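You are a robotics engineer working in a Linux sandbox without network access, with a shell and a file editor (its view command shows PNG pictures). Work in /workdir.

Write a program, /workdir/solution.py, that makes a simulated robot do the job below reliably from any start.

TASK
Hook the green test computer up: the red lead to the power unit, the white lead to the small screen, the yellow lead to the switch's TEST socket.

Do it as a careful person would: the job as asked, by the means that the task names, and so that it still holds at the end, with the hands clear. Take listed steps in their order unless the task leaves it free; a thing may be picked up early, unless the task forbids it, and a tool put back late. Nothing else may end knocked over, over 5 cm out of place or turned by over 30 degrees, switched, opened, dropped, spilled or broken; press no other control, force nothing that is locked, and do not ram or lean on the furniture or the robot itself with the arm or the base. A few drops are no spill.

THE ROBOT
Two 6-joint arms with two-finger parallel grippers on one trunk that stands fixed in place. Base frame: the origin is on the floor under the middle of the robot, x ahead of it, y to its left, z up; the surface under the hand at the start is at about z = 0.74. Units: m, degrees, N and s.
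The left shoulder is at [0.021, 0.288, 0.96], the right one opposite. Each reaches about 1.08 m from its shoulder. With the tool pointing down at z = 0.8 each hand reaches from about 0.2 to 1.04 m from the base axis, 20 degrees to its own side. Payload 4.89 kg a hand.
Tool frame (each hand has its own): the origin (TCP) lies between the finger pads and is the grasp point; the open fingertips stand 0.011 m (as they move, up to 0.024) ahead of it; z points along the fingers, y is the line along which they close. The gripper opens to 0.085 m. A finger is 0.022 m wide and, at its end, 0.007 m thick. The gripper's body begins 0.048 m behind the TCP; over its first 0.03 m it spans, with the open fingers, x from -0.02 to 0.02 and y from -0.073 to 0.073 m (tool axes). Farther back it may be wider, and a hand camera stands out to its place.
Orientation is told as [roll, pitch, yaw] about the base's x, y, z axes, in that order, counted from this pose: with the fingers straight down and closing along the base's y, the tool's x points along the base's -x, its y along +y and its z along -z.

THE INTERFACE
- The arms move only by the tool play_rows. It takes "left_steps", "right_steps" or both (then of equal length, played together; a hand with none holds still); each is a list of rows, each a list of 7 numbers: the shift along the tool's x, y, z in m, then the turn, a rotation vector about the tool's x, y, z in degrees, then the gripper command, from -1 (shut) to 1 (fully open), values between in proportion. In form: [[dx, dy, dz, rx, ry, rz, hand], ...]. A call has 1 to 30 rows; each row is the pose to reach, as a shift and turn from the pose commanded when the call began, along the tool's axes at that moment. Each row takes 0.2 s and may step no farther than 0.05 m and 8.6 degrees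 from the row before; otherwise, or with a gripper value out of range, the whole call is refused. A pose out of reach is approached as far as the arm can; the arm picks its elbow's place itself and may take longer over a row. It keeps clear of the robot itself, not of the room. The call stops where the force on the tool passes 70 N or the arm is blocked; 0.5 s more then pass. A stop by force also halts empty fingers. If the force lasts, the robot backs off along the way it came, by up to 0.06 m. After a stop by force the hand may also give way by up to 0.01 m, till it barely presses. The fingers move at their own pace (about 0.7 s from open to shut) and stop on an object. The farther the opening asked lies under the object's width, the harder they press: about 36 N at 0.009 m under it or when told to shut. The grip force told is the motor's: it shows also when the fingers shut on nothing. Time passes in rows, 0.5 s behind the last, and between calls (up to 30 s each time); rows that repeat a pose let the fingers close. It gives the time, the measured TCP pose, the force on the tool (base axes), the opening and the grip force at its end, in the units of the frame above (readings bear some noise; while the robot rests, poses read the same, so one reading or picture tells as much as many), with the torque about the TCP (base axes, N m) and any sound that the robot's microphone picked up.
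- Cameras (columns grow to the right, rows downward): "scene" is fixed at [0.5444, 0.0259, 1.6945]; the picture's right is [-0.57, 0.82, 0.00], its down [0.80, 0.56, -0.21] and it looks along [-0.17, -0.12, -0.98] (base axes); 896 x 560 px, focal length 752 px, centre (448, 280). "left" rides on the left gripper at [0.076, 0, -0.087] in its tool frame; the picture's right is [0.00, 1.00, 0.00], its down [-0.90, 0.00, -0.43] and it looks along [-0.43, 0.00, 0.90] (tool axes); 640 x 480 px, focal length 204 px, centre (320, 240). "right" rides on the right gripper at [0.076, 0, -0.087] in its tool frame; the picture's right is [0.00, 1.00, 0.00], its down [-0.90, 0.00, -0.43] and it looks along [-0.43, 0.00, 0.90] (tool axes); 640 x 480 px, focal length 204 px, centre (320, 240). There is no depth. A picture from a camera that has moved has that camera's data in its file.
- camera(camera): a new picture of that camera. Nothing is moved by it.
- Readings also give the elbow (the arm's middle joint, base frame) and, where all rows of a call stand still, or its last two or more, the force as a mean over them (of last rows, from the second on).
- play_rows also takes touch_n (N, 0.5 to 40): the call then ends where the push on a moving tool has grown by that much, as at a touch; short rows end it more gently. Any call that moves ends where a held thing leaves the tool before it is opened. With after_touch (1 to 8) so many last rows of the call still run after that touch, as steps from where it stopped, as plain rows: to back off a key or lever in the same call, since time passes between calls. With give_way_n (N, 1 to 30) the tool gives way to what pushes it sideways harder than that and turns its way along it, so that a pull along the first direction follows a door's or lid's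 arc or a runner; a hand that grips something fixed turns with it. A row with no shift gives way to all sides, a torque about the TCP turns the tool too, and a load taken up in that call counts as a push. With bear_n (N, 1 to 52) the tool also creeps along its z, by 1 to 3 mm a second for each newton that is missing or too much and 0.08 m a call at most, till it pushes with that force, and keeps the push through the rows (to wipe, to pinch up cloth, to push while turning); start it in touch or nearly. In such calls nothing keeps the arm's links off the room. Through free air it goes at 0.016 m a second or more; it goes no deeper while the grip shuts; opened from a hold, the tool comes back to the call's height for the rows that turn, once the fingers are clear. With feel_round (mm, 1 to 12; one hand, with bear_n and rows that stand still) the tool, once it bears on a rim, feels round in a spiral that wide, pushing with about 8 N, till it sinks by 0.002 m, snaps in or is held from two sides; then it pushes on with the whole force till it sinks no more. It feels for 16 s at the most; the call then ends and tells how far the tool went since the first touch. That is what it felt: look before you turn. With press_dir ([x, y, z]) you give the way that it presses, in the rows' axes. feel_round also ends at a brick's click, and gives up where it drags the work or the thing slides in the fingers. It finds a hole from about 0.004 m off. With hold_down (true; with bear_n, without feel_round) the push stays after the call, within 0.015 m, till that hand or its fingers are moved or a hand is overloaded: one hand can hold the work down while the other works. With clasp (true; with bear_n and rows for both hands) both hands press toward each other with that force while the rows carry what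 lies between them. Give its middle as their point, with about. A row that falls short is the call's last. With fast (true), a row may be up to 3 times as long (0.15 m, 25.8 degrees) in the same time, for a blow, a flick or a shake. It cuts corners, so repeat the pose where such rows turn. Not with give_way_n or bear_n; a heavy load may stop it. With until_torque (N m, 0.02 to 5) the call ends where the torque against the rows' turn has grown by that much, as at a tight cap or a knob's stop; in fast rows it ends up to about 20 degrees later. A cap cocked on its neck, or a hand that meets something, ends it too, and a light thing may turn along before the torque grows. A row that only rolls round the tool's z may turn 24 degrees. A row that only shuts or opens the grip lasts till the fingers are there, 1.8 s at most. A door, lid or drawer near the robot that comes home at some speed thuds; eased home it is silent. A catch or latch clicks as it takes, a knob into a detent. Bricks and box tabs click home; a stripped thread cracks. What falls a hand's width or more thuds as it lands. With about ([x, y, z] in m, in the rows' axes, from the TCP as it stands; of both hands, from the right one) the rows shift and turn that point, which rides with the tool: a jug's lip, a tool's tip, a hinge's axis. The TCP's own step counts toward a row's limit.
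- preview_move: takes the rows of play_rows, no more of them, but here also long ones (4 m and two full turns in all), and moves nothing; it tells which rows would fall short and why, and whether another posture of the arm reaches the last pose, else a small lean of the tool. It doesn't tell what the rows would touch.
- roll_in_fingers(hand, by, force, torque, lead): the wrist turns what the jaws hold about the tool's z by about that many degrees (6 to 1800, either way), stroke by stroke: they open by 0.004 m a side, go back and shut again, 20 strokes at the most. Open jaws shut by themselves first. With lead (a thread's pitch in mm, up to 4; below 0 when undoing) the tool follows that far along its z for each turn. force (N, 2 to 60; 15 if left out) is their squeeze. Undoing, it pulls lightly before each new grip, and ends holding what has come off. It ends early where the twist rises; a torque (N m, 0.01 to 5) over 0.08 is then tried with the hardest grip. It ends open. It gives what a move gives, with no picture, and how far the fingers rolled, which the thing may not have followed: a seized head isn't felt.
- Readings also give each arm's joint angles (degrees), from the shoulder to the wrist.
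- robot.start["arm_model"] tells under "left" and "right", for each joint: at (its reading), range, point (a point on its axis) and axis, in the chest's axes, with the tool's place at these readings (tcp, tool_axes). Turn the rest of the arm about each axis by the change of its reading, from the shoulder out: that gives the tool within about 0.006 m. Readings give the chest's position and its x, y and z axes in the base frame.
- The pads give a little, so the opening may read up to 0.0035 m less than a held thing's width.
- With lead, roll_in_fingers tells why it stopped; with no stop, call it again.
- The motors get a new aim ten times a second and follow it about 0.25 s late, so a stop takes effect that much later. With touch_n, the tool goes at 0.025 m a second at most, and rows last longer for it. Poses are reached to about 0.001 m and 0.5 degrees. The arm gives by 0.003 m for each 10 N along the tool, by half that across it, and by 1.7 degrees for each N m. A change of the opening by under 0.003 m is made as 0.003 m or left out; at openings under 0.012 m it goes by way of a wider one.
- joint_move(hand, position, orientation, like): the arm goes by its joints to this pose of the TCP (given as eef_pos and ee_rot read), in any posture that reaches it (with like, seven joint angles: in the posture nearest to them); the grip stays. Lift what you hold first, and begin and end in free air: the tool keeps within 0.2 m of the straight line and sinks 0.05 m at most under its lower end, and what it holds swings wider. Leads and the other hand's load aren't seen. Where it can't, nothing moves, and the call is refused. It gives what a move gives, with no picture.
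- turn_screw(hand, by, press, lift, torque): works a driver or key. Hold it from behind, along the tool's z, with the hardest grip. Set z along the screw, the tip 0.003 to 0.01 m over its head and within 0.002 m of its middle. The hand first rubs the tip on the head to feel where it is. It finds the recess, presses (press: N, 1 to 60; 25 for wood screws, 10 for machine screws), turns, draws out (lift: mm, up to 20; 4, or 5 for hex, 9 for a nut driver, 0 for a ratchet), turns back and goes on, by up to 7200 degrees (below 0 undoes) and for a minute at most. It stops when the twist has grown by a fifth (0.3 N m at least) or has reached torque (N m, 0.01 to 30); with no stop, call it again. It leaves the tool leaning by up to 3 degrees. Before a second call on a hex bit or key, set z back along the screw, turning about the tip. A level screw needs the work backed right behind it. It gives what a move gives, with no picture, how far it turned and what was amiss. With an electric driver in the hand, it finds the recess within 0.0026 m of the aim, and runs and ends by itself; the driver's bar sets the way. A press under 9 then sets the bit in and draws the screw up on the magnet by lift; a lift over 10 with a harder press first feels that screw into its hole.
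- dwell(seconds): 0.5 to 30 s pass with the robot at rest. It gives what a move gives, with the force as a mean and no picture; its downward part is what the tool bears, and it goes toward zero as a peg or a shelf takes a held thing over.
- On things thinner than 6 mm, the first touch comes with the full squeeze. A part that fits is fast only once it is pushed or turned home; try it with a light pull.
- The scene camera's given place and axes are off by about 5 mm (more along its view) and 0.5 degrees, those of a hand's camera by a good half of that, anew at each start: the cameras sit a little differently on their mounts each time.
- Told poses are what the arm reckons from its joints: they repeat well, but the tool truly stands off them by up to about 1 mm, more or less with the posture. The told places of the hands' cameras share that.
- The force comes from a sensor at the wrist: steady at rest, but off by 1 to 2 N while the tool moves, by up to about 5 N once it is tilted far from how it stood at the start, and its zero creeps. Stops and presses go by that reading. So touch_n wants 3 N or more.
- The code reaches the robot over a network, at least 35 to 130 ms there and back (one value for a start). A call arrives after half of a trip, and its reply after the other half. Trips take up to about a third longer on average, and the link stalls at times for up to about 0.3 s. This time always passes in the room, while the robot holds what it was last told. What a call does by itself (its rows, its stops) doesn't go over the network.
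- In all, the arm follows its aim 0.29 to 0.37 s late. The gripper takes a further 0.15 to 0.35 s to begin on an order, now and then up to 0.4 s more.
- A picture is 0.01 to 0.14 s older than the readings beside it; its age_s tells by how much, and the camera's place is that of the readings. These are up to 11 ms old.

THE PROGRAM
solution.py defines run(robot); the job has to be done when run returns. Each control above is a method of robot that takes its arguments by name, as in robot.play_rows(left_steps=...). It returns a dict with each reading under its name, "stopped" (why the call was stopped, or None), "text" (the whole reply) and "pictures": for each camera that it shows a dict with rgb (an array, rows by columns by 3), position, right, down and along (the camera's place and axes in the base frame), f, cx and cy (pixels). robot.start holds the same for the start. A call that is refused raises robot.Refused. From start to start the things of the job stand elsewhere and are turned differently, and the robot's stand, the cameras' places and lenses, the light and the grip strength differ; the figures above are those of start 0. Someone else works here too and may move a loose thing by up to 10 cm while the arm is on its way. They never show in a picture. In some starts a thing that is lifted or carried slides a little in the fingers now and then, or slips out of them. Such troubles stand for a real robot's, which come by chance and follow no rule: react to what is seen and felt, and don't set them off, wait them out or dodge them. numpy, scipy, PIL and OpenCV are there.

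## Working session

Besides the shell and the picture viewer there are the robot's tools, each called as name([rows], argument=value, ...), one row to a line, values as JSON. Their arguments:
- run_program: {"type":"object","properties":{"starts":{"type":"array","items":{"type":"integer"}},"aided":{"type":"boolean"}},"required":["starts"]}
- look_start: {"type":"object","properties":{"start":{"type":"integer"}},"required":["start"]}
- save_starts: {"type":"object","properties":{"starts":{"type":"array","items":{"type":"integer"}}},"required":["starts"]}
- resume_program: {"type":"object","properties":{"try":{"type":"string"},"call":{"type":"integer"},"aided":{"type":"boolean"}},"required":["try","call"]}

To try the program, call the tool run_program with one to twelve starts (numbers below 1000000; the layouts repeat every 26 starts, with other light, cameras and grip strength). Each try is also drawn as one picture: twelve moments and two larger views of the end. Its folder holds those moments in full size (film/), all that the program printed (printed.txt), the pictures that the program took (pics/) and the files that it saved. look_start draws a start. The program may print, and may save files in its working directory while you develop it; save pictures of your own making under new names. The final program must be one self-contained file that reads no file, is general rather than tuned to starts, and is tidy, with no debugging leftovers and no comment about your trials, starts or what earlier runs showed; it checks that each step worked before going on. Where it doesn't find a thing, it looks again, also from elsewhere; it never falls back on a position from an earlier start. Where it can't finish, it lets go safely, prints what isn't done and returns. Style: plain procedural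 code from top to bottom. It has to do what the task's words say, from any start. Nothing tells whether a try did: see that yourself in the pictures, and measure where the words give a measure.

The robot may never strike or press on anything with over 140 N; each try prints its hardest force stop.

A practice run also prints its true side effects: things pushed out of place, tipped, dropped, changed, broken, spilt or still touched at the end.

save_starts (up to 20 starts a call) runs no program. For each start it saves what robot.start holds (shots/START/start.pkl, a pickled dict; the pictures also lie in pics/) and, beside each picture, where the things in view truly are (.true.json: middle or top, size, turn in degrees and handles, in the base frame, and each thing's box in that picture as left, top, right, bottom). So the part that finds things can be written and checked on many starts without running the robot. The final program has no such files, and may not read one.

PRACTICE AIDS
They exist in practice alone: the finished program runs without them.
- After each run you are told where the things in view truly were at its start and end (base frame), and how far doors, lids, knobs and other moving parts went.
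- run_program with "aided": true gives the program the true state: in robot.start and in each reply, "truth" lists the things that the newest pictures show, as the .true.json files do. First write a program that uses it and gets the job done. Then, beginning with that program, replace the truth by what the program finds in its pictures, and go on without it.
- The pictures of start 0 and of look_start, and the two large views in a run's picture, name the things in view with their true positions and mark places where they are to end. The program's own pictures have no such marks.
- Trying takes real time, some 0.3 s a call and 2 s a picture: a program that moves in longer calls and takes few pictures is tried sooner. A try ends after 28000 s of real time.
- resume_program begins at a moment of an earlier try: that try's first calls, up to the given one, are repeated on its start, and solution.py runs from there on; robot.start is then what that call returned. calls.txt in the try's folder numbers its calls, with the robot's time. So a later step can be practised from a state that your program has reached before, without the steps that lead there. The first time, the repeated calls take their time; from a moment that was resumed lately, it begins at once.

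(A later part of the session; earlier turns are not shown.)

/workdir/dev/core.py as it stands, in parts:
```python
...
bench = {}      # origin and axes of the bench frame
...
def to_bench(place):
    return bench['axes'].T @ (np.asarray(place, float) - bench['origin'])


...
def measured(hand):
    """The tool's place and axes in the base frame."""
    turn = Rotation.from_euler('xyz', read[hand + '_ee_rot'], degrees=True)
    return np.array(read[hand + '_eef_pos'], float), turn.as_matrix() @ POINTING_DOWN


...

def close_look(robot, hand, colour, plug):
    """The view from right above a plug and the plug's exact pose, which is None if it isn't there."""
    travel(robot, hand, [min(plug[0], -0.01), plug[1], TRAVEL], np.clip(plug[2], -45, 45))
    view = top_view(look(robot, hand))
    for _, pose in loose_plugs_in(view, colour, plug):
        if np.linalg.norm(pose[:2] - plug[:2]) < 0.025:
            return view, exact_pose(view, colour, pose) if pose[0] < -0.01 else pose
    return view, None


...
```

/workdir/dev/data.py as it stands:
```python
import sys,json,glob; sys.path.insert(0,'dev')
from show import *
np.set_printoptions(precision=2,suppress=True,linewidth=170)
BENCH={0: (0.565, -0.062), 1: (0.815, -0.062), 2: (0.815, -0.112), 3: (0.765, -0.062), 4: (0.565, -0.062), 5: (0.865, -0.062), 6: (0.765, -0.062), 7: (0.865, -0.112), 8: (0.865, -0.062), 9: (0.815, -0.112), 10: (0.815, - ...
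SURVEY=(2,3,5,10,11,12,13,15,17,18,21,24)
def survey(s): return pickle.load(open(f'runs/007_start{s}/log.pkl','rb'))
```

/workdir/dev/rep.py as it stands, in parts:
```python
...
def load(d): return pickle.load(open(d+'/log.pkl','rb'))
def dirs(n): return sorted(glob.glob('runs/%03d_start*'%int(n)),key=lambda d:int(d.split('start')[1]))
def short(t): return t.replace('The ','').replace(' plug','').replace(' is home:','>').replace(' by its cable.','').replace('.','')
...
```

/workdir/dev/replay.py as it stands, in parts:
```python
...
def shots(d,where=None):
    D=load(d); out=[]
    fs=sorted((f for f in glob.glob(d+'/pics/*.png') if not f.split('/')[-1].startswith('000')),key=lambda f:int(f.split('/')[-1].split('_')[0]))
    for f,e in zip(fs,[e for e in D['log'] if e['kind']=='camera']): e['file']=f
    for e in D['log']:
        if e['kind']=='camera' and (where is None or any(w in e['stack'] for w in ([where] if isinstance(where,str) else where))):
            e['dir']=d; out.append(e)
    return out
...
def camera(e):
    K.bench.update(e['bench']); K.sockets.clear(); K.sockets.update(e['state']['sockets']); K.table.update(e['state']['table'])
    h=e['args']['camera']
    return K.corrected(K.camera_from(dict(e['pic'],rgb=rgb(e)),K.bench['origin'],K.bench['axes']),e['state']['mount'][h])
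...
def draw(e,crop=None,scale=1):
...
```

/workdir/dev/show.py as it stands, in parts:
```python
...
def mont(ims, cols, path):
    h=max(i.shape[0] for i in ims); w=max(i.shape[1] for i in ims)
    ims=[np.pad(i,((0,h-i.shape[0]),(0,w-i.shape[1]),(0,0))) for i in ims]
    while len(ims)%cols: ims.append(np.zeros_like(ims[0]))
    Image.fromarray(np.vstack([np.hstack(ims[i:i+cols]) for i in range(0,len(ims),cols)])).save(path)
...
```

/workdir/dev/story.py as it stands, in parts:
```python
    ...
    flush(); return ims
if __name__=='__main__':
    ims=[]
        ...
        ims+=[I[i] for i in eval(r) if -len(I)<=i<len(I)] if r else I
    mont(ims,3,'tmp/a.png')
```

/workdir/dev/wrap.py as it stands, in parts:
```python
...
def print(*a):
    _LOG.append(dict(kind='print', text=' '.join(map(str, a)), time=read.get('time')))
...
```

run_program(starts=[0,1,2,3,5,9,10,15,16,17,20,24], aided=true)

```text
start 0: the program ran to its end; ended at 681 s after 466 calls; force stops 0; side effects: none; picture: runs/010_start0/film.png
truly, at the start (base frame, m): red lead middle [0.446, 0.004, 0.743]; red plug middle [0.519, 0.073, 0.746], turned -75.0 degrees; red plug middle [0.539, -0.025, 0.746], turned -77.0 degrees; white lead middle [0.421, -0.122, 0.743]; white plug middle [0.525, 0.028, 0.746], turned -85.0 degrees; white plug middle [0.535, -0.261, 0.746], turned -89.0 degrees; yellow lead middle [0.456, -0.117, 0.743]; yellow plug middle [0.533, -0.073, 0.746], turned -89.0 degrees; yellow plug middle [0.534, -0.159, 0.746], turned -89.0 degrees; pencil middle [0.685, 0.255, 0.744], turned 8.0 degrees; red tray middle [0.47, 0.285, 0.753], turned -90.0 degrees; parts bin middle [0.69, 0.4, 0.802], turned -90.0 degrees
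truly, at the end (base frame, m): red lead middle [0.471, 0.041, 0.767]; red plug middle [0.555, 0.09, 0.776], turned -90.0 degrees; red plug middle [0.556, -0.01, 0.776], turned -91.0 degrees; white lead middle [0.45, -0.196, 0.76]; white plug middle [0.517, -0.041, 0.747], turned -84.0 degrees; white plug middle [0.555, -0.35, 0.776], turned -91.0 degrees; yellow lead middle [0.48, -0.159, 0.768]; yellow plug middle [0.557, -0.114, 0.776], turned -90.0 degrees; yellow plug middle [0.557, -0.201, 0.776], turned -87.0 degrees; red tray middle [0.47, 0.285, 0.753], turned -90.0 degrees; battery unit case middle [0.465, 0.46, 0.765], turned -90.0 degrees; parts bin middle [0.69, 0.4, 0.802], turned -90.0 degrees; yellow clamp bar middle [0.36, 0.35, 0.745], turned -88.0 degrees; blue battery middle [0.362, 0.505, 0.749], turned -2.0 degrees; pencil middle [0.685, 0.255, 0.744], turned 8.0 degrees
6 plugged; []

start 1: the program ran to its end; ended at 527 s after 348 calls; force stops 0; side effects: none; picture: runs/010_start1/film.png
truly, at the start (base frame, m): red lead middle [0.66, 0.052, 0.743]; red plug middle [0.739, 0.111, 0.746], turned -83.0 degrees; red plug middle [0.751, 0.012, 0.746], turned -83.0 degrees; white lead middle [0.637, -0.22, 0.743]; white plug middle [0.751, -0.08, 0.746], turned -92.0 degrees; white plug middle [0.74, -0.368, 0.746], turned -92.0 degrees; yellow lead middle [0.603, -0.063, 0.743]; yellow plug middle [0.687, -0.037, 0.746], turned -101.0 degrees; yellow plug middle [0.67, -0.121, 0.747], turned -102.0 degrees; red tray middle [0.72, 0.285, 0.753], turned -90.0 degrees; yellow clamp bar middle [0.61, 0.35, 0.745], turned -88.0 degrees
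truly, at the end (base frame, m): red lead middle [0.721, 0.04, 0.766]; red plug middle [0.806, 0.09, 0.776], turned -90.0 degrees; red plug middle [0.805, -0.01, 0.776], turned -90.0 degrees; white lead middle [0.66, -0.128, 0.753]; white plug middle [0.804, -0.061, 0.777], turned -93.0 degrees; white plug middle [0.748, -0.209, 0.746], turned -62.0 degrees; yellow lead middle [0.73, -0.158, 0.77]; yellow plug middle [0.807, -0.114, 0.776], turned -90.0 degrees; yellow plug middle [0.807, -0.2, 0.776], turned -90.0 degrees; yellow clamp bar middle [0.61, 0.35, 0.745], turned -88.0 degrees; red tray middle [0.72, 0.285, 0.753], turned -90.0 degrees
6 plugged; []

start 2: the program ran to its end; ended at 1326 s after 847 calls; force stops 0; side effects: none; picture: runs/010_start2/film.png
truly, at the start (base frame, m): red lead middle [0.693, -0.07, 0.749]; red plug middle [0.754, 0.007, 0.746], turned -69.0 degrees; red plug middle [0.79, -0.086, 0.746], turned -69.0 degrees; white lead middle [0.552, -0.113, 0.737]; white plug middle [0.696, -0.006, 0.746], turned -107.0 degrees; white plug middle [0.614, -0.283, 0.746], turned -106.0 degrees; yellow lead middle [0.666, -0.224, 0.743]; yellow plug middle [0.753, -0.206, 0.746], turned -107.0 degrees; yellow plug middle [0.728, -0.288, 0.746], turned -107.0 degrees; yellow clamp bar middle [0.61, 0.3, 0.745], turned -88.0 degrees; red tray middle [0.72, 0.235, 0.753], turned -90.0 degrees; blue battery middle [0.612, 0.455, 0.749], turned -2.0 degrees; battery unit case middle [0.715, 0.41, 0.765], turned -90.0 degrees
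truly, at the end (base frame, m): red lead middle [0.72, -0.009, 0.773]; red plug middle [0.805, 0.04, 0.776], turned -90.0 degrees; red plug middle [0.805, -0.06, 0.776], turned -90.0 degrees; white lead middle [0.674, -0.196, 0.753]; white plug middle [0.804, -0.111, 0.777], turned -93.0 degrees; white plug middle [0.773, -0.278, 0.746], turned -55.0 degrees; yellow lead middle [0.732, -0.206, 0.785]; yellow plug middle [0.807, -0.164, 0.775], turned -90.0 degrees; yellow plug middle [0.807, -0.25, 0.776], turned -90.0 degrees; yellow clamp bar middle [0.61, 0.3, 0.745], turned -88.0 degrees; battery unit case middle [0.715, 0.41, 0.765], turned -90.0 degrees; red tray middle [0.72, 0.235, 0.753], turned -90.0 degrees
6 plugged; []

start 3: the program ran to its end; ended at 523 s after 369 calls; force stops 0; side effects: none; picture: runs/010_start3/film.png
truly, at the start (base frame, m): red lead middle [0.657, 0.005, 0.743]; red plug middle [0.738, 0.063, 0.746], turned -85.0 degrees; red plug middle [0.746, -0.037, 0.746], turned -85.0 degrees; white lead middle [0.524, -0.061, 0.741]; white plug middle [0.676, 0.036, 0.746], turned -111.0 degrees; white plug middle [0.573, -0.234, 0.746], turned -111.0 degrees; yellow lead middle [0.634, -0.158, 0.743]; yellow plug middle [0.69, -0.09, 0.746], turned -68.0 degrees; yellow plug middle [0.722, -0.17, 0.746], turned -68.0 degrees; red tray middle [0.67, 0.285, 0.753], turned -90.0 degrees; yellow clamp bar middle [0.56, 0.35, 0.745], turned -88.0 degrees
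truly, at the end (base frame, m): red lead middle [0.671, 0.041, 0.767]; red plug middle [0.756, 0.09, 0.776], turned -90.0 degrees; red plug middle [0.755, -0.01, 0.776], turned -90.0 degrees; white lead middle [0.648, -0.202, 0.755]; white plug middle [0.755, -0.062, 0.775], turned -90.0 degrees; white plug middle [0.755, -0.349, 0.776], turned -94.0 degrees; yellow lead middle [0.68, -0.157, 0.769]; yellow plug middle [0.757, -0.114, 0.776], turned -90.0 degrees; yellow plug middle [0.757, -0.2, 0.776], turned -90.0 degrees; red tray middle [0.67, 0.285, 0.753], turned -90.0 degrees
6 plugged; []

start 5: the program ran to its end; ended at 405 s after 294 calls; force stops 0; side effects: none; picture: runs/010_start5/film.png
truly, at the start (base frame, m): red lead middle [0.721, -0.022, 0.749]; red plug middle [0.774, 0.061, 0.746], turned -64.0 degrees; red plug middle [0.818, -0.029, 0.746], turned -64.0 degrees; white lead middle [0.666, -0.195, 0.743]; white plug middle [0.762, -0.043, 0.746], turned -86.0 degrees; white plug middle [0.784, -0.33, 0.746], turned -86.0 degrees; yellow lead middle [0.715, -0.128, 0.743]; yellow plug middle [0.799, -0.101, 0.746], turned -101.0 degrees; yellow plug middle [0.783, -0.185, 0.746], turned -101.0 degrees; yellow clamp bar middle [0.66, 0.35, 0.745], turned -88.0 degrees; red tray middle [0.77, 0.285, 0.753], turned -90.0 degrees
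truly, at the end (base frame, m): red lead middle [0.735, 0.048, 0.758]; red plug middle [0.854, 0.09, 0.776], turned -90.0 degrees; red plug middle [0.766, -0.031, 0.747], turned -104.0 degrees; white lead middle [0.68, -0.155, 0.744]; white plug middle [0.76, -0.055, 0.747], turned -137.0 degrees; white plug middle [0.784, -0.329, 0.746], turned -108.0 degrees; yellow lead middle [0.731, -0.16, 0.743]; yellow plug middle [0.818, -0.131, 0.746], turned -96.0 degrees; yellow plug middle [0.798, -0.2, 0.746], turned -87.0 degrees; yellow clamp bar middle [0.66, 0.35, 0.745], turned -88.0 degrees; battery unit case middle [0.765, 0.46, 0.765], turned -90.0 degrees; red tray middle [0.77, 0.285, 0.753], turned -90.0 degrees
1 plugged; ['Cannot finish: the red lead would not go in']

start 9: the program ran to its end; ended at 440 s after 317 calls; force stops 0; side effects: none; picture: runs/010_start9/film.png
truly, at the start (base frame, m): red lead middle [0.637, 0.054, 0.743]; red plug middle [0.735, 0.049, 0.746], turned -123.0 degrees; red plug middle [0.68, -0.035, 0.746], turned -123.0 degrees; white lead middle [0.645, -0.266, 0.743]; white plug middle [0.763, -0.131, 0.746], turned -94.0 degrees; white plug middle [0.743, -0.418, 0.746], turned -94.0 degrees; yellow lead middle [0.705, -0.186, 0.743]; yellow plug middle [0.793, -0.19, 0.746], turned -121.0 degrees; yellow plug middle [0.749, -0.263, 0.746], turned -121.0 degrees; yellow clamp bar middle [0.61, 0.3, 0.745], turned -88.0 degrees; red tray middle [0.72, 0.235, 0.753], turned -90.0 degrees; battery unit case middle [0.715, 0.41, 0.765], turned -90.0 degrees; blue battery middle [0.612, 0.455, 0.749], turned -2.0 degrees
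truly, at the end (base frame, m): red lead middle [0.72, -0.009, 0.767]; red plug middle [0.805, 0.04, 0.776], turned -90.0 degrees; red plug middle [0.804, -0.06, 0.776], turned -90.0 degrees; white lead middle [0.662, -0.165, 0.753]; white plug middle [0.802, -0.11, 0.777], turned -97.0 degrees; white plug middle [0.753, -0.226, 0.746], turned -54.0 degrees; yellow lead middle [0.73, -0.207, 0.77]; yellow plug middle [0.806, -0.164, 0.776], turned -90.0 degrees; yellow plug middle [0.807, -0.25, 0.776], turned -90.0 degrees; yellow clamp bar middle [0.61, 0.3, 0.745], turned -88.0 degrees; battery unit case middle [0.715, 0.41, 0.765], turned -90.0 degrees; red tray middle [0.72, 0.235, 0.753], turned -90.0 degrees
6 plugged; []

start 10: the program ran to its end; ended at 508 s after 342 calls; force stops 0; side effects: none; picture: runs/010_start10/film.png
truly, at the start (base frame, m): red lead middle [0.631, 0.008, 0.744]; red plug middle [0.683, 0.097, 0.746], turned -60.0 degrees; red plug middle [0.734, -0.013, 0.746], turned -74.0 degrees; white lead middle [0.594, -0.027, 0.742]; white plug middle [0.755, 0.024, 0.746], turned -129.0 degrees; white plug middle [0.605, -0.218, 0.746], turned -135.0 degrees; yellow lead middle [0.71, -0.154, 0.743]; yellow plug middle [0.798, -0.144, 0.746], turned -112.0 degrees; yellow plug middle [0.765, -0.223, 0.746], turned -112.0 degrees; red tray middle [0.72, 0.285, 0.753], turned -90.0 degrees; yellow clamp bar middle [0.61, 0.35, 0.745], turned -88.0 degrees; battery unit case middle [0.715, 0.46, 0.765], turned -90.0 degrees; blue battery middle [0.612, 0.505, 0.749], turned -2.0 degrees; pencil middle [0.935, 0.255, 0.744], turned 8.0 degrees; parts bin middle [0.94, 0.4, 0.802], turned -90.0 degrees
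truly, at the end (base frame, m): red lead middle [0.721, 0.04, 0.767]; red plug middle [0.806, 0.09, 0.776], turned -90.0 degrees; red plug middle [0.806, -0.01, 0.776], turned -90.0 degrees; white lead middle [0.654, -0.114, 0.75]; white plug middle [0.805, -0.062, 0.777], turned -90.0 degrees; white plug middle [0.73, -0.217, 0.746], turned -75.0 degrees; yellow lead middle [0.73, -0.157, 0.77]; yellow plug middle [0.807, -0.114, 0.776], turned -90.0 degrees; yellow plug middle [0.807, -0.2, 0.776], turned -90.0 degrees; yellow clamp bar middle [0.61, 0.35, 0.745], turned -88.0 degrees; red tray middle [0.72, 0.285, 0.753], turned -90.0 degrees
6 plugged; []

start 15: the program ran to its end; ended at 572 s after 385 calls; force stops 0; side effects: none; picture: runs/010_start15/film.png
truly, at the start (base frame, m): red lead middle [0.668, -0.018, 0.744]; red plug middle [0.76, 0.018, 0.746], turned -99.0 degrees; red plug middle [0.745, -0.082, 0.746], turned -99.0 degrees; white lead middle [0.701, -0.161, 0.743]; white plug middle [0.815, -0.022, 0.746], turned -92.0 degrees; white plug middle [0.803, -0.31, 0.746], turned -92.0 degrees; yellow lead middle [0.72, -0.1, 0.743]; yellow plug middle [0.805, -0.077, 0.746], turned -104.0 degrees; yellow plug middle [0.784, -0.161, 0.746], turned -104.0 degrees; yellow clamp bar middle [0.66, 0.3, 0.745], turned -88.0 degrees; red tray middle [0.77, 0.235, 0.753], turned -90.0 degrees
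truly, at the end (base frame, m): red lead middle [0.77, -0.01, 0.767]; red plug middle [0.854, 0.04, 0.776], turned -90.0 degrees; red plug middle [0.855, -0.06, 0.776], turned -90.0 degrees; white lead middle [0.757, -0.271, 0.758]; white plug middle [0.855, -0.112, 0.776], turned -90.0 degrees; white plug middle [0.855, -0.4, 0.776], turned -90.0 degrees; yellow lead middle [0.78, -0.206, 0.766]; yellow plug middle [0.857, -0.164, 0.776], turned -90.0 degrees; yellow plug middle [0.857, -0.25, 0.776], turned -90.0 degrees; yellow clamp bar middle [0.66, 0.3, 0.745], turned -88.0 degrees; battery unit case middle [0.765, 0.41, 0.765], turned -90.0 degrees; red tray middle [0.77, 0.235, 0.753], turned -90.0 degrees
6 plugged; []

start 16: the program ran to its end; ended at 480 s after 323 calls; force stops 0; side effects: none; picture: runs/010_start16/film.png
truly, at the start (base frame, m): red lead middle [0.683, 0.071, 0.743]; red plug middle [0.779, 0.093, 0.746], turned -107.0 degrees; red plug middle [0.75, -0.002, 0.746], turned -107.0 degrees; white lead middle [0.719, -0.124, 0.743]; white plug middle [0.821, 0.027, 0.746], turned -85.0 degrees; white plug middle [0.834, -0.26, 0.746], turned -87.0 degrees; yellow lead middle [0.695, -0.181, 0.745]; yellow plug middle [0.773, -0.137, 0.746], turned -89.0 degrees; yellow plug middle [0.773, -0.223, 0.747], turned -90.0 degrees; yellow clamp bar middle [0.66, 0.35, 0.745], turned -88.0 degrees; red tray middle [0.77, 0.285, 0.753], turned -90.0 degrees
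truly, at the end (base frame, m): red lead middle [0.771, 0.04, 0.768]; red plug middle [0.856, 0.09, 0.776], turned -90.0 degrees; red plug middle [0.856, -0.01, 0.776], turned -90.0 degrees; white lead middle [0.749, -0.202, 0.754]; white plug middle [0.854, -0.062, 0.776], turned -89.0 degrees; white plug middle [0.855, -0.35, 0.776], turned -91.0 degrees; yellow lead middle [0.78, -0.157, 0.767]; yellow plug middle [0.857, -0.114, 0.776], turned -90.0 degrees; yellow plug middle [0.857, -0.2, 0.775], turned -90.0 degrees; yellow clamp bar middle [0.66, 0.35, 0.745], turned -88.0 degrees; blue battery middle [0.662, 0.505, 0.749], turned -2.0 degrees; battery unit case middle [0.765, 0.46, 0.765], turned -90.0 degrees; red tray middle [0.77, 0.285, 0.753], turned -90.0 degrees
6 plugged; []

start 17: the program ran to its end; ended at 627 s after 454 calls; force stops 0; side effects: none; picture: runs/010_start17/film.png
truly, at the start (base frame, m): red lead middle [0.729, -0.018, 0.743]; red plug middle [0.783, 0.064, 0.746], turned -64.0 degrees; red plug middle [0.827, -0.026, 0.746], turned -64.0 degrees; white lead middle [0.773, -0.312, 0.743]; white plug middle [0.853, -0.15, 0.746], turned -79.0 degrees; white plug middle [0.907, -0.433, 0.746], turned -79.0 degrees; yellow lead middle [0.707, -0.102, 0.744]; yellow plug middle [0.766, -0.036, 0.747], turned -71.0 degrees; yellow plug middle [0.794, -0.118, 0.746], turned -71.0 degrees; red tray middle [0.77, 0.285, 0.753], turned -90.0 degrees; yellow clamp bar middle [0.66, 0.35, 0.745], turned -88.0 degrees; battery unit case middle [0.765, 0.46, 0.765], turned -90.0 degrees; blue battery middle [0.662, 0.505, 0.749], turned -2.0 degrees; pencil middle [0.985, 0.255, 0.744], turned 8.0 degrees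; parts bin middle [0.99, 0.4, 0.802], turned -90.0 degrees
truly, at the end (base frame, m): red lead middle [0.771, 0.04, 0.767]; red plug middle [0.855, 0.09, 0.776], turned -90.0 degrees; red plug middle [0.855, -0.01, 0.776], turned -90.0 degrees; white lead middle [0.763, -0.188, 0.762]; white plug middle [0.855, -0.062, 0.776], turned -90.0 degrees; white plug middle [0.855, -0.35, 0.776], turned -93.0 degrees; yellow lead middle [0.781, -0.16, 0.766]; yellow plug middle [0.857, -0.114, 0.776], turned -90.0 degrees; yellow plug middle [0.857, -0.2, 0.776], turned -90.0 degrees; yellow clamp bar middle [0.66, 0.35, 0.745], turned -88.0 degrees; blue battery middle [0.662, 0.505, 0.749], turned -2.0 degrees; battery unit case middle [0.765, 0.46, 0.765], turned -90.0 degrees; red tray middle [0.77, 0.285, 0.753], turned -90.0 degrees
6 plugged; []

start 20: the program ran to its end; ended at 490 s after 340 calls; force stops 0; side effects: none; picture: runs/010_start20/film.png
truly, at the start (base frame, m): red lead middle [0.694, 0.03, 0.744]; red plug middle [0.774, 0.087, 0.746], turned -85.0 degrees; red plug middle [0.783, -0.013, 0.746], turned -85.0 degrees; white lead middle [0.689, -0.07, 0.743]; white plug middle [0.835, 0.036, 0.746], turned -107.0 degrees; white plug middle [0.75, -0.239, 0.746], turned -107.0 degrees; yellow lead middle [0.75, -0.17, 0.743]; yellow plug middle [0.804, -0.1, 0.746], turned -67.0 degrees; yellow plug middle [0.838, -0.18, 0.746], turned -67.0 degrees; yellow clamp bar middle [0.66, 0.35, 0.745], turned -88.0 degrees; red tray middle [0.77, 0.285, 0.753], turned -90.0 degrees; battery unit case middle [0.765, 0.46, 0.765], turned -90.0 degrees
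truly, at the end (base frame, m): red lead middle [0.77, 0.036, 0.77]; red plug middle [0.856, 0.09, 0.776], turned -90.0 degrees; red plug middle [0.855, -0.01, 0.776], turned -89.0 degrees; white lead middle [0.759, -0.156, 0.756]; white plug middle [0.835, -0.017, 0.751], turned -90.0 degrees; white plug middle [0.853, -0.347, 0.776], turned -105.0 degrees; yellow lead middle [0.75, -0.157, 0.743]; yellow plug middle [0.814, -0.114, 0.746], turned -90.0 degrees; yellow plug middle [0.838, -0.177, 0.746], turned -80.0 degrees; yellow clamp bar middle [0.66, 0.35, 0.745], turned -88.0 degrees; blue battery middle [0.662, 0.505, 0.749], turned -2.0 degrees; battery unit case middle [0.765, 0.46, 0.765], turned -90.0 degrees; red tray middle [0.77, 0.285, 0.753], turned -90.0 degrees
3 plugged; ['Cannot finish: the white lead would not go in']

start 24: the program ran to its end; ended at 632 s after 438 calls; force stops 0; side effects: none; picture: runs/010_start24/film.png
truly, at the start (base frame, m): red lead middle [0.458, -0.005, 0.744]; red plug middle [0.518, 0.074, 0.746], turned -67.0 degrees; red plug middle [0.556, -0.019, 0.746], turned -67.0 degrees; white lead middle [0.493, -0.054, 0.743]; white plug middle [0.648, 0.036, 0.746], turned -113.0 degrees; white plug middle [0.537, -0.229, 0.746], turned -113.0 degrees; yellow lead middle [0.562, -0.11, 0.743]; yellow plug middle [0.643, -0.074, 0.746], turned -95.0 degrees; yellow plug middle [0.636, -0.16, 0.746], turned -95.0 degrees; red tray middle [0.57, 0.285, 0.753], turned -90.0 degrees; yellow clamp bar middle [0.46, 0.35, 0.745], turned -88.0 degrees; pencil middle [0.785, 0.255, 0.744], turned 8.0 degrees
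truly, at the end (base frame, m): red lead middle [0.57, 0.043, 0.768]; red plug middle [0.656, 0.09, 0.776], turned -90.0 degrees; red plug middle [0.655, -0.01, 0.776], turned -90.0 degrees; white lead middle [0.548, -0.205, 0.755]; white plug middle [0.654, -0.063, 0.776], turned -85.0 degrees; white plug middle [0.655, -0.35, 0.776], turned -90.0 degrees; yellow lead middle [0.58, -0.157, 0.77]; yellow plug middle [0.656, -0.114, 0.776], turned -90.0 degrees; yellow plug middle [0.657, -0.2, 0.776], turned -90.0 degrees; red tray middle [0.57, 0.285, 0.753], turned -90.0 degrees; parts bin middle [0.79, 0.4, 0.802], turned -90.0 degrees
6 plugged; []
```

```bash
cd /workdir; python3 dev/rep.py 10 | grep -v '^[0-9].*zzz' | sed 's/Not done.*//; s/the force/F/; s/stopped in row//'
```

```text
0 (L0) t=681 pics 79 table {'l': -0.0, 'r': -0.2} z {'r': 35.7, 'l': 35.7}
    Laying the yellow aside; Laying the yellow aside; Laying the white aside; red> power unit; red> POWER; white> screen; white> VIDEO; Pulling the yellow clear; Pulling the yellow clear; Pulling the yellow clear; yellow> TEST; Pulling the yellow clear; Pulling the yellow clear; [#387 STOP pick_up/pull_clear/shift:  5 (right hand): F]; [#407 STOP push_home/carry/move: stopped in row 9 (right hand): the force]; yellow did not go home: NETWORK; [#409 STOP put_down/shift: stopped in row 13 (right hand): the forc]; [#413 heard: pop]; Pulling the yellow clear; yellow> NETWORK
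1 (L1) t=526 pics 59 table {'l': -0.3, 'r': -0.1} z {'r': 36.0, 'l': 35.4}
    Laying the yellow aside; Laying the yellow aside; red> POWER; red> power unit; white> VIDEO; white> screen; Pulling the yellow clear; [#262 heard: pop]; yellow> TEST; Pulling the yellow clear; yellow> NETWORK
2 (L2) t=1326 pics 78 table {'l': -0.1, 'r': 0.2} z {'r': 35.8, 'l': 35.6}
    Laying the white aside; [#118 heard: pop]; red> power unit; red> POWER; white> screen; white> VIDEO; Pulling the yellow clear; yellow did not go home: NETWORK; [#393 STOP put_down/shift:  3 (right hand): F]; Pulling the yellow clear; [#415 heard: pop]; yellow did not go home: NETWORK; [#563 STOP put_down/shift: stopped in row 6 (right hand): the force]; Pulling the yellow clear; yellow did not go home: NETWORK; [#736 STOP put_down/shift: stopped in row 6 (right hand): the force]; Pulling the yellow clear; Pulling the yellow clear; yellow> TEST; yellow> NETWORK
3 (L3) t=523 pics 62 table {'l': 0.3, 'r': -0.4} z {'r': 35.8, 'l': 35.9}
    Laying the yellow aside; Laying the white aside; red> power unit; red> POWER; white> screen; white> VIDEO; Pulling the yellow clear; Pulling the yellow clear; Pulling the yellow clear; yellow> TEST; yellow> NETWORK
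5 (L5) t=405 pics 58 table {'l': -0.3, 'r': -0.4} z {'r': 35.5, 'l': 35.5}
    Laying the yellow aside; Laying the white aside; red> power unit; Pulling the red clear; [#158 STOP pick_up/pinch/move:  8 (right hand): F]; fingers did not get the red; Pulling the red clear; [#172 STOP pick_up/pinch/move: stopped in row 8 (right hand): the force]; fingers did not get the red; Pulling the red clear; Pulling the red clear; [#204 STOP pick_up/pinch/move: stopped in row 8 (right hand): the force]; fingers did not get the red; Pulling the red clear; [#218 STOP pick_up/pinch/move: stopped in row 8 (right hand): the force]; fingers did not get the red; Pulling the red clear; [#232 STOP pick_up/pinch/move: stopped in row 8 (right hand): the force]; fingers did not get the red; Pulling the red clear; [#246 STOP pick_up/pinch/move: stopped in row 8 (right hand): the force]; fingers did not get the red; Pulling the red clear; [#260 STOP pick_up/pinch/move: stopped in row 8 (right hand): the force]; fingers did not get the red; Pulling the red clear; [#274 STOP pick_up/pinch/move: stopped in row 8 (right hand): the force]; fingers did not get the red; Pulling the red clear; Cannot finish: the red lead would not go in; 
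9 (L9) t=440 pics 53 table {'l': -0.0, 'r': -0.1} z {'r': 36.0, 'l': 35.7}
    red> POWER; red> power unit; white> VIDEO; white> screen; Pulling the yellow clear; Pulling the yellow clear; [#232 heard: pop]; Pulling the yellow clear; yellow> TEST; yellow> NETWORK
10 (L10) t=508 pics 58 table {'l': 0.4, 'r': -0.3} z {'r': 35.4, 'l': 36.2}
    Laying the white aside; red> power unit; red> POWER; white> screen; white> VIDEO; Pulling the yellow clear; Pulling the yellow clear; Pulling the yellow clear; [#275 heard: pop]; yellow> TEST; yellow> NETWORK
15 (L15) t=572 pics 65 table {'l': -0.6, 'r': -0.5} z {'r': 35.7, 'l': 35.4}
    Laying the yellow aside; Laying the yellow aside; Laying the white aside; red> power unit; red> POWER; white> screen; white> VIDEO; Pulling the yellow clear; Pulling the yellow clear; yellow> NETWORK; Pulling the yellow clear; yellow> TEST
16 (L16) t=479 pics 52 table {'l': 0.6, 'r': -0.7} z {'r': 36.0, 'l': 36.4}
    Laying the white aside; red> power unit; [#154 heard: pop]; red> POWER; white> screen; white> VIDEO; Pulling the yellow clear; yellow> NETWORK; yellow> TEST
17 (L17) t=627 pics 77 table {'l': -0.2, 'r': -0.1} z {'r': 35.9, 'l': 35.0}
    Laying the yellow aside; Pulling the yellow clear; Laying the yellow aside; red> power unit; [#208 heard: pop]; red> POWER; Pulling the white clear; white> VIDEO; Pulling the white clear; Pulling the white clear; white> screen; Pulling the yellow clear; yellow> TEST; Pulling the yellow clear; yellow> NETWORK
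20 (L20) t=490 pics 75 table {'l': -0.1, 'r': 0.3} z {'r': 36.1, 'l': 34.8}
    Laying the yellow aside; Laying the white aside; red> power unit; red> POWER; white> screen; Pulling the white clear; white is not to be seen; white is not to be seen; white is not to be seen; Cannot finish: the white lead would not go in; 
24 (L24) t=632 pics 78 table {'l': -0.1, 'r': -0.3} z {'r': 35.8, 'l': 35.4}
    Laying the yellow aside; Laying the yellow aside; Pulling the white clear; Laying the white aside; red> power unit; red> POWER; white> screen; white> VIDEO; Pulling the yellow clear; Pulling the yellow clear; Pulling the yellow clear; yellow> TEST; yellow> NETWORK
```

```bash
cd /workdir && cat > dev/pulls.py <<'E'
import sys; sys.path.insert(0,'dev')
from replay import *
def events(n,words,starts=None):
    for d in dirs(n):
        if starts and d.split('start')[1] not in starts: continue
        try: L=load(d)['log']
        except: continue
        S={e['n']:e for e in shots(d,'close_look')}; last=None
        for e in L:
            if e['kind']=='camera' and e['n'] in S: last=S[e['n']]
            if e['kind']=='print' and any(w in e['text'] for w in words) and last is not None: yield last,e['text']; last=None
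if __name__=='__main__':
    ims=[]
    ev=list(events(sys.argv[1],sys.argv[2].split(','),sys.argv[4:]))
    for e,t in eval('ev['+sys.argv[3]+']'):
        camera(e); p=K.to_bench(e['read'][e['args']['camera']+'_eef_pos'])
        o,V,F=draw(e,(p[0]-.025,p[1],.056),1.5); cv2.putText(o[1],short(t)[:24],(2,o[1].shape[0]-4),0,.4,(0,255,255)); ims+=o
    print(len(ev)); mont(ims,8,'tmp/a.png')
E
python3 dev/pulls.py 10 Pulling 0:28 0 1 2 3 9 10 15 16 17
```

```text
32
```

View /workdir/tmp/a.png

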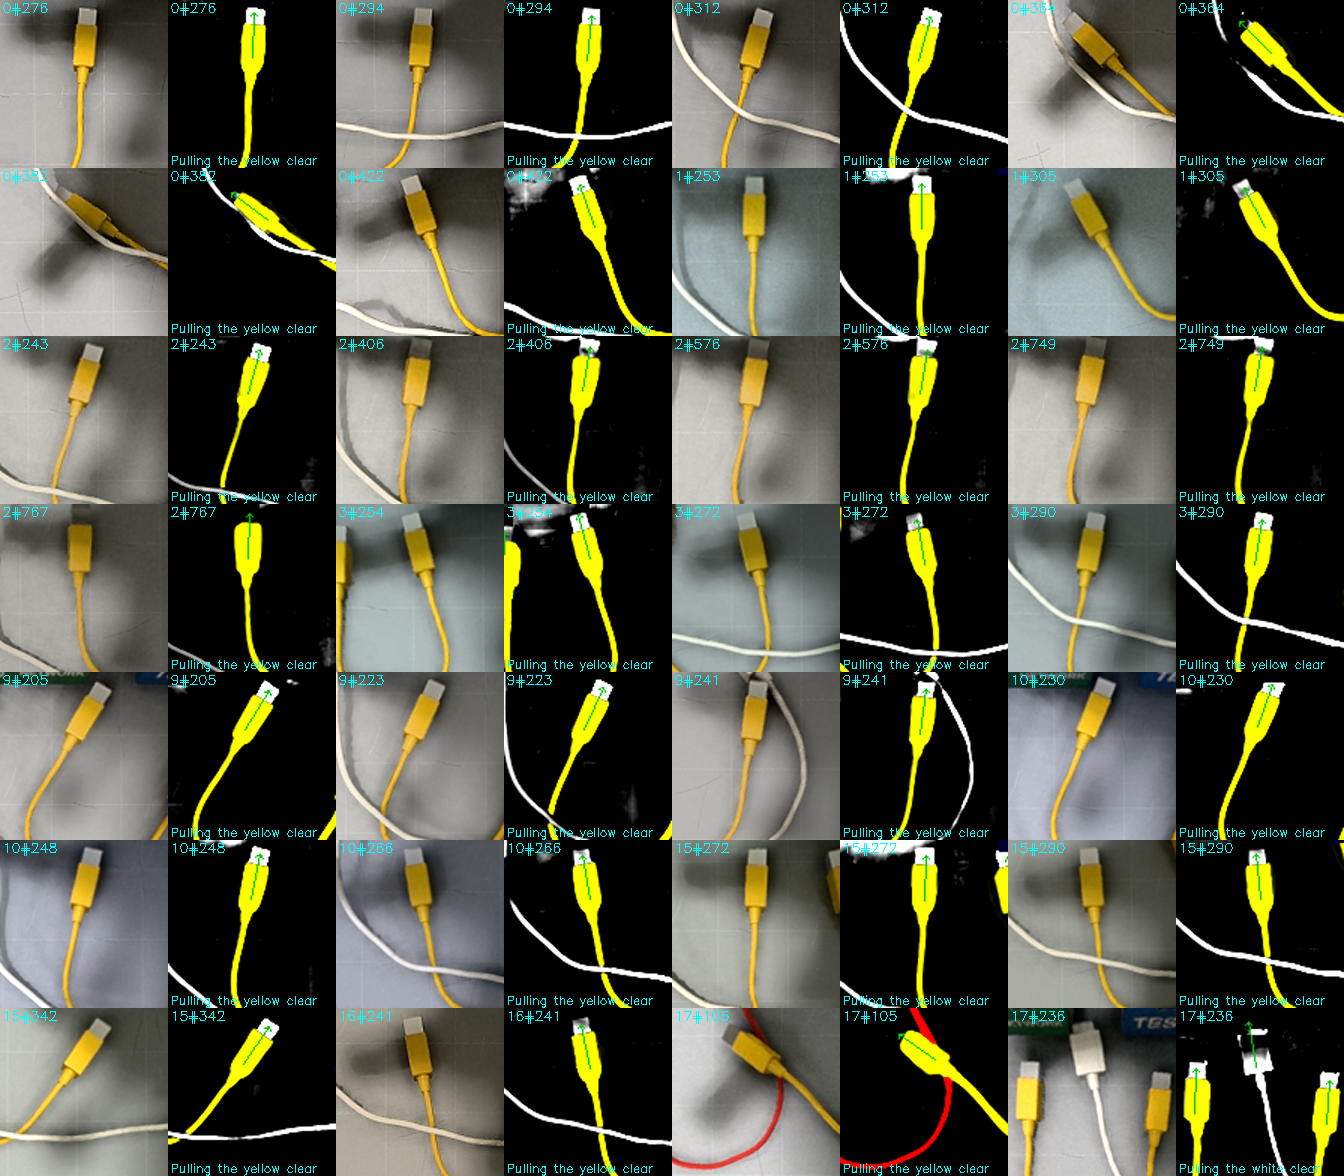

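```bash
cd /workdir && cat > dev/calls.py <<'E'
import sys; sys.path.insert(0,'dev')
from replay import *
def calls(d,a,b):
    D=load(d)
    for e in D['log']:
        if e['kind']=='play_rows' and a<=e['n']<=b:
            K.bench.update(e['bench']); h='left' if 'left_steps' in e['args'] else 'right'; r=e['rep']
            print(e['n'],h[0],'/'.join(e['stack'][1:-1])[-34:],'p',(K.to_bench(r[h+'_eef_pos'])*1000).round(1),'yaw %.0f'%r[h+'_ee_rot'][2],'F',np.round(r[h+'_ft_force'],1),'gap %.1f'%(r[h+'_finger_gap']*1000),[l[7:] for l in r['text'].split('\n') if l.startswith('heard')] or '',(r['stopped'] or '')[-60:])
if __name__=='__main__':
    for a in sys.argv[2:]:
        s,i,j=a.split(':'); print('--',s); calls('runs/%03d_start%s'%(int(sys.argv[1]),s),int(i),int(j))
E
python3 dev/calls.py 10 1:255:264 9:226:233 2:112:128 16:149:165 17:204:210
```

```text
-- 1
255 r pick_up/pull_clear/pinch/move p [-93.  -56.6  90.2] yaw -4 F [ 0.  -0.4 -0.1] gap 18.4  
256 r pick_up/pull_clear/pinch/move p [-92.6 -56.7  25.2] yaw -4 F [-0.5 -0.2  0.4] gap 18.4  
257 r pick_up/pull_clear/pinch/set_gap p [-92.6 -56.8  25.2] yaw -4 F [-0.3 -0.6  0.3] gap 3.1  
258 r pick_up/pull_clear/shift p [-132.6  -55.9   29.2] yaw -4 F [ 0.5 -0.2 -0.1] gap 3.1  
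259 r pick_up/pull_clear/let_go/set_gap p [-132.6  -55.9   29.1] yaw -4 F [-0.1  0.  -0.1] gap 13.3  
260 r ck_up/pull_clear/let_go/rise/shift p [-132.7  -55.3   89.9] yaw -4 F [ 0.3 -0.1 -0.8] gap 13.3  
262 r overview/<genexpr>/travel/move p [-70.2  70.  199.9] yaw -0 F [-0.8 -0.5 -0.2] gap 84.7 ['pop'] 
-- 9
226 r pick_up/pull_clear/pinch/move p [-89.6 -41.   25.2] yaw -23 F [0.6 0.5 0.9] gap 17.5  
227 r pick_up/pull_clear/pinch/set_gap p [-89.6 -40.9  25.3] yaw -23 F [0.6 0.5 0.8] gap 2.7  
228 r pick_up/pull_clear/shift p [-126.2  -25.2   29.5] yaw -23 F [ 1.3 -0.4 -0.2] gap 2.7  
229 r pick_up/pull_clear/let_go/set_gap p [-126.4  -24.8   29.6] yaw -23 F [ 0.9 -0.4  0.2] gap 12.9  
230 r ck_up/pull_clear/let_go/rise/shift p [-126.4  -24.8   89.4] yaw -23 F [ 0.7 -0.5 -0.5] gap 12.9  
232 r overview/<genexpr>/travel/move p [-70.5  69.7 200.3] yaw 0 F [ 0.9 -0.2  0.1] gap 85.0 ['pop'] 
-- 2
112 l push_home/shift p [-24.5 150.8  54.1] yaw 0 F [-5.6  1.4 -1.5] gap 12.0  
113 l push_home/shift p [-23.1 150.9  54. ] yaw 0 F [-7.9  2.2 -2.1] gap 12.0  
114 l push_home/shift p [-22.4 150.8  54.2] yaw 0 F [-12.1   1.9  -0.6] gap 12.0  
115 l push_home/shift p [-21.8 151.   54.1] yaw 0 F [-14.5   2.    0.3] gap 12.0  
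116 l push_home/shift p [-17.7 150.9  54.2] yaw 0 F [-10.4   0.8  -1.1] gap 12.0 ['snap'] 
117 l push_home/move p [-18.  151.   53.8] yaw -0 F [ 1.4  1.4 -1.7] gap 12.0  
118 l push_home/move p [-29.3 150.2  54.6] yaw -0 F [0.  0.4 0.4] gap 12.0 ['pop'] 
119 l push_home/move p [-28.7 151.4  56.8] yaw -0 F [-0.1  1.1 -0.3] gap 12.0  
120 l push_home/shift p [-27.2 150.8  56.6] yaw -0 F [-0.7  1.   0.1] gap 12.0  
121 l push_home/shift p [-26.2 151.3  54.3] yaw -0 F [-3.8 -0.4 -2.9] gap 12.0  
122 l push_home/shift p [-25.1 151.5  54.4] yaw -0 F [-5.6  0.9 -3. ] gap 12.0  
123 l push_home/shift p [-23.5 151.2  54.6] yaw -0 F [-7.6  1.8 -3.4] gap 12.0  
124 l push_home/shift p [-22.4 150.9  54.7] yaw -0 F [-12.6   2.5  -2.3] gap 12.0  
125 l push_home/shift p [-21.8 151.3  54.5] yaw -0 F [-15.4   1.7  -1.3] gap 12.0  
126 l push_home/shift p [-17.9 151.1  54.6] yaw -0 F [-9.4  0.4 -1.9] gap 12.0 ['snap'] 
127 l push_home/move p [-18.  151.   54.5] yaw 0 F [ 2.5  0.3 -0.7] gap 12.0  
128 l push_home/move p [-18.  151.   54.5] yaw 0 F [-0.3  0.8  0.4] gap 12.0  
-- 16
149 r push_home/shift p [-23.2  55.   54.5] yaw 0 F [-8.7 -3.9  0.3] gap 12.0  
150 r push_home/shift p [-22.2  54.9  54.4] yaw 0 F [-10.1  -2.2   0.8] gap 12.0  
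151 r push_home/shift p [-20.9  55.   54.4] yaw 0 F [-14.3  -3.8   0.7] gap 12.0  
152 r push_home/shift p [-17.3  55.   54.5] yaw 0 F [-9.1 -2.3  0.7] gap 12.0 ['snap'] 
153 r push_home/move p [-17.5  54.9  54.3] yaw 0 F [ 1.4 -1.8 -1.6] gap 12.0  
154 r push_home/move p [-28.9  55.4  54.4] yaw 0 F [ 0.5 -0.4  0.1] gap 12.0 ['pop'] 
155 r push_home/move p [-28.5  55.3  56.2] yaw 0 F [-0.1 -0.5 -0.5] gap 12.0  
156 r push_home/shift p [-27.2  55.2  56.4] yaw 0 F [-0.7  0.  -0.3] gap 12.0  
157 r push_home/shift p [-25.6  55.6  56.1] yaw 0 F [-1.9  0.  -1.1] gap 12.0  
158 r push_home/shift p [-24.3  55.   55.1] yaw 0 F [-4.6 -0.9 -3.7] gap 12.0  
159 r push_home/shift p [-23.6  54.9  54.8] yaw 0 F [-5.9 -1.2 -3. ] gap 12.0  
160 r push_home/shift p [-22.2  55.1  55. ] yaw 0 F [-9.1 -1.5 -3.2] gap 12.0  
161 r push_home/shift p [-21.1  55.2  55.2] yaw 0 F [-13.5  -2.8  -2.5] gap 12.0  
162 r push_home/shift p [-20.5  55.   55. ] yaw 0 F [-16.2  -2.5  -0.9] gap 12.0  
163 r push_home/shift p [-16.9  55.   54.9] yaw 0 F [-12.   -2.1  -2.1] gap 12.0 ['snap'] 
164 r push_home/move p [-17.2  54.8  54.6] yaw 0 F [ 2.8  0.9 -2.6] gap 12.0  
165 r push_home/move p [-17.1  54.8  54.6] yaw 0 F [-0.8 -0.3  0.1] gap 12.0  
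-- 17
204 r push_home/shift p [-20.9  53.1  55.9] yaw -0 F [-13.4  -1.4   1.3] gap 12.0  
205 r push_home/shift p [-20.4  53.2  55.9] yaw -0 F [-15.6  -1.2   2.4] gap 12.0  
206 r push_home/shift p [-16.4  53.1  55.6] yaw -0 F [-10.5  -1.    0.8] gap 12.0 ['snap'] 
207 r push_home/move p [-16.6  53.1  55.4] yaw -0 F [ 1.3  0.8 -1.1] gap 12.0  
208 r push_home/move p [-29.3  53.6  55.6] yaw 0 F [ 0.1 -0.5 -0.4] gap 12.0 ['pop'] 
209 r push_home/move p [-29.2  52.4  57.4] yaw 0 F [-0.3 -0.3 -0.1] gap 12.0  
210 r push_home/move p [-29.2  53.4  57.3] yaw -0 F [-0.8 -0.2 -0.2] gap 12.0  
```

```bash
cd /workdir && sed -n 257,263p runs/010_start1/calls.txt && cp solution.py dev/sol_last.py && cat > solution.py <<'E'
def run(robot):
    for c in ('right','scene','left'): robot.camera(camera=c)
E
python3 dev/story.py 10 5:'range(0,6)' 20:'range(0,8)' 2:'range(4,11)'
```

```text
257 387.9 s play_rows
258 390.6 s play_rows
259 392.6 s play_rows
260 396.0 s play_rows
261 396.1 s preview_move
262 398.5 s play_rows
263 398.7 s camera
```

resume_program(try="runs/010_start1", call=260)

```text
start 1: the program ran to its end; ended at 397 s after 3 calls; force stops 0; side effects: rig white lead is still touched; picture: runs/011_start1/film.png
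truly, at the start (base frame, m): red lead middle [0.66, 0.052, 0.743]; red plug middle [0.739, 0.111, 0.746], turned -83.0 degrees; red plug middle [0.751, 0.012, 0.746], turned -83.0 degrees; white lead middle [0.637, -0.22, 0.743]; white plug middle [0.751, -0.08, 0.746], turned -92.0 degrees; white plug middle [0.74, -0.368, 0.746], turned -92.0 degrees; yellow lead middle [0.603, -0.063, 0.743]; yellow plug middle [0.687, -0.037, 0.746], turned -101.0 degrees; yellow plug middle [0.67, -0.121, 0.747], turned -102.0 degrees; red tray middle [0.72, 0.285, 0.753], turned -90.0 degrees; yellow clamp bar middle [0.61, 0.35, 0.745], turned -88.0 degrees
truly, at the end (base frame, m): red lead middle [0.721, 0.04, 0.766]; red plug middle [0.806, 0.09, 0.776], turned -90.0 degrees; red plug middle [0.805, -0.01, 0.776], turned -90.0 degrees; white lead middle [0.697, -0.201, 0.788]; white plug middle [0.805, -0.063, 0.776], turned -88.0 degrees; white plug middle [0.804, -0.35, 0.776], turned -90.0 degrees; yellow lead middle [0.668, -0.168, 0.743]; yellow plug middle [0.729, -0.117, 0.746], turned -85.0 degrees; yellow plug middle [0.759, -0.196, 0.746], turned -84.0 degrees; yellow clamp bar middle [0.61, 0.35, 0.745], turned -88.0 degrees; blue battery middle [0.612, 0.505, 0.749], turned -2.0 degrees; battery unit case middle [0.715, 0.46, 0.765], turned -90.0 degrees; red tray middle [0.72, 0.285, 0.753], turned -90.0 degrees
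```

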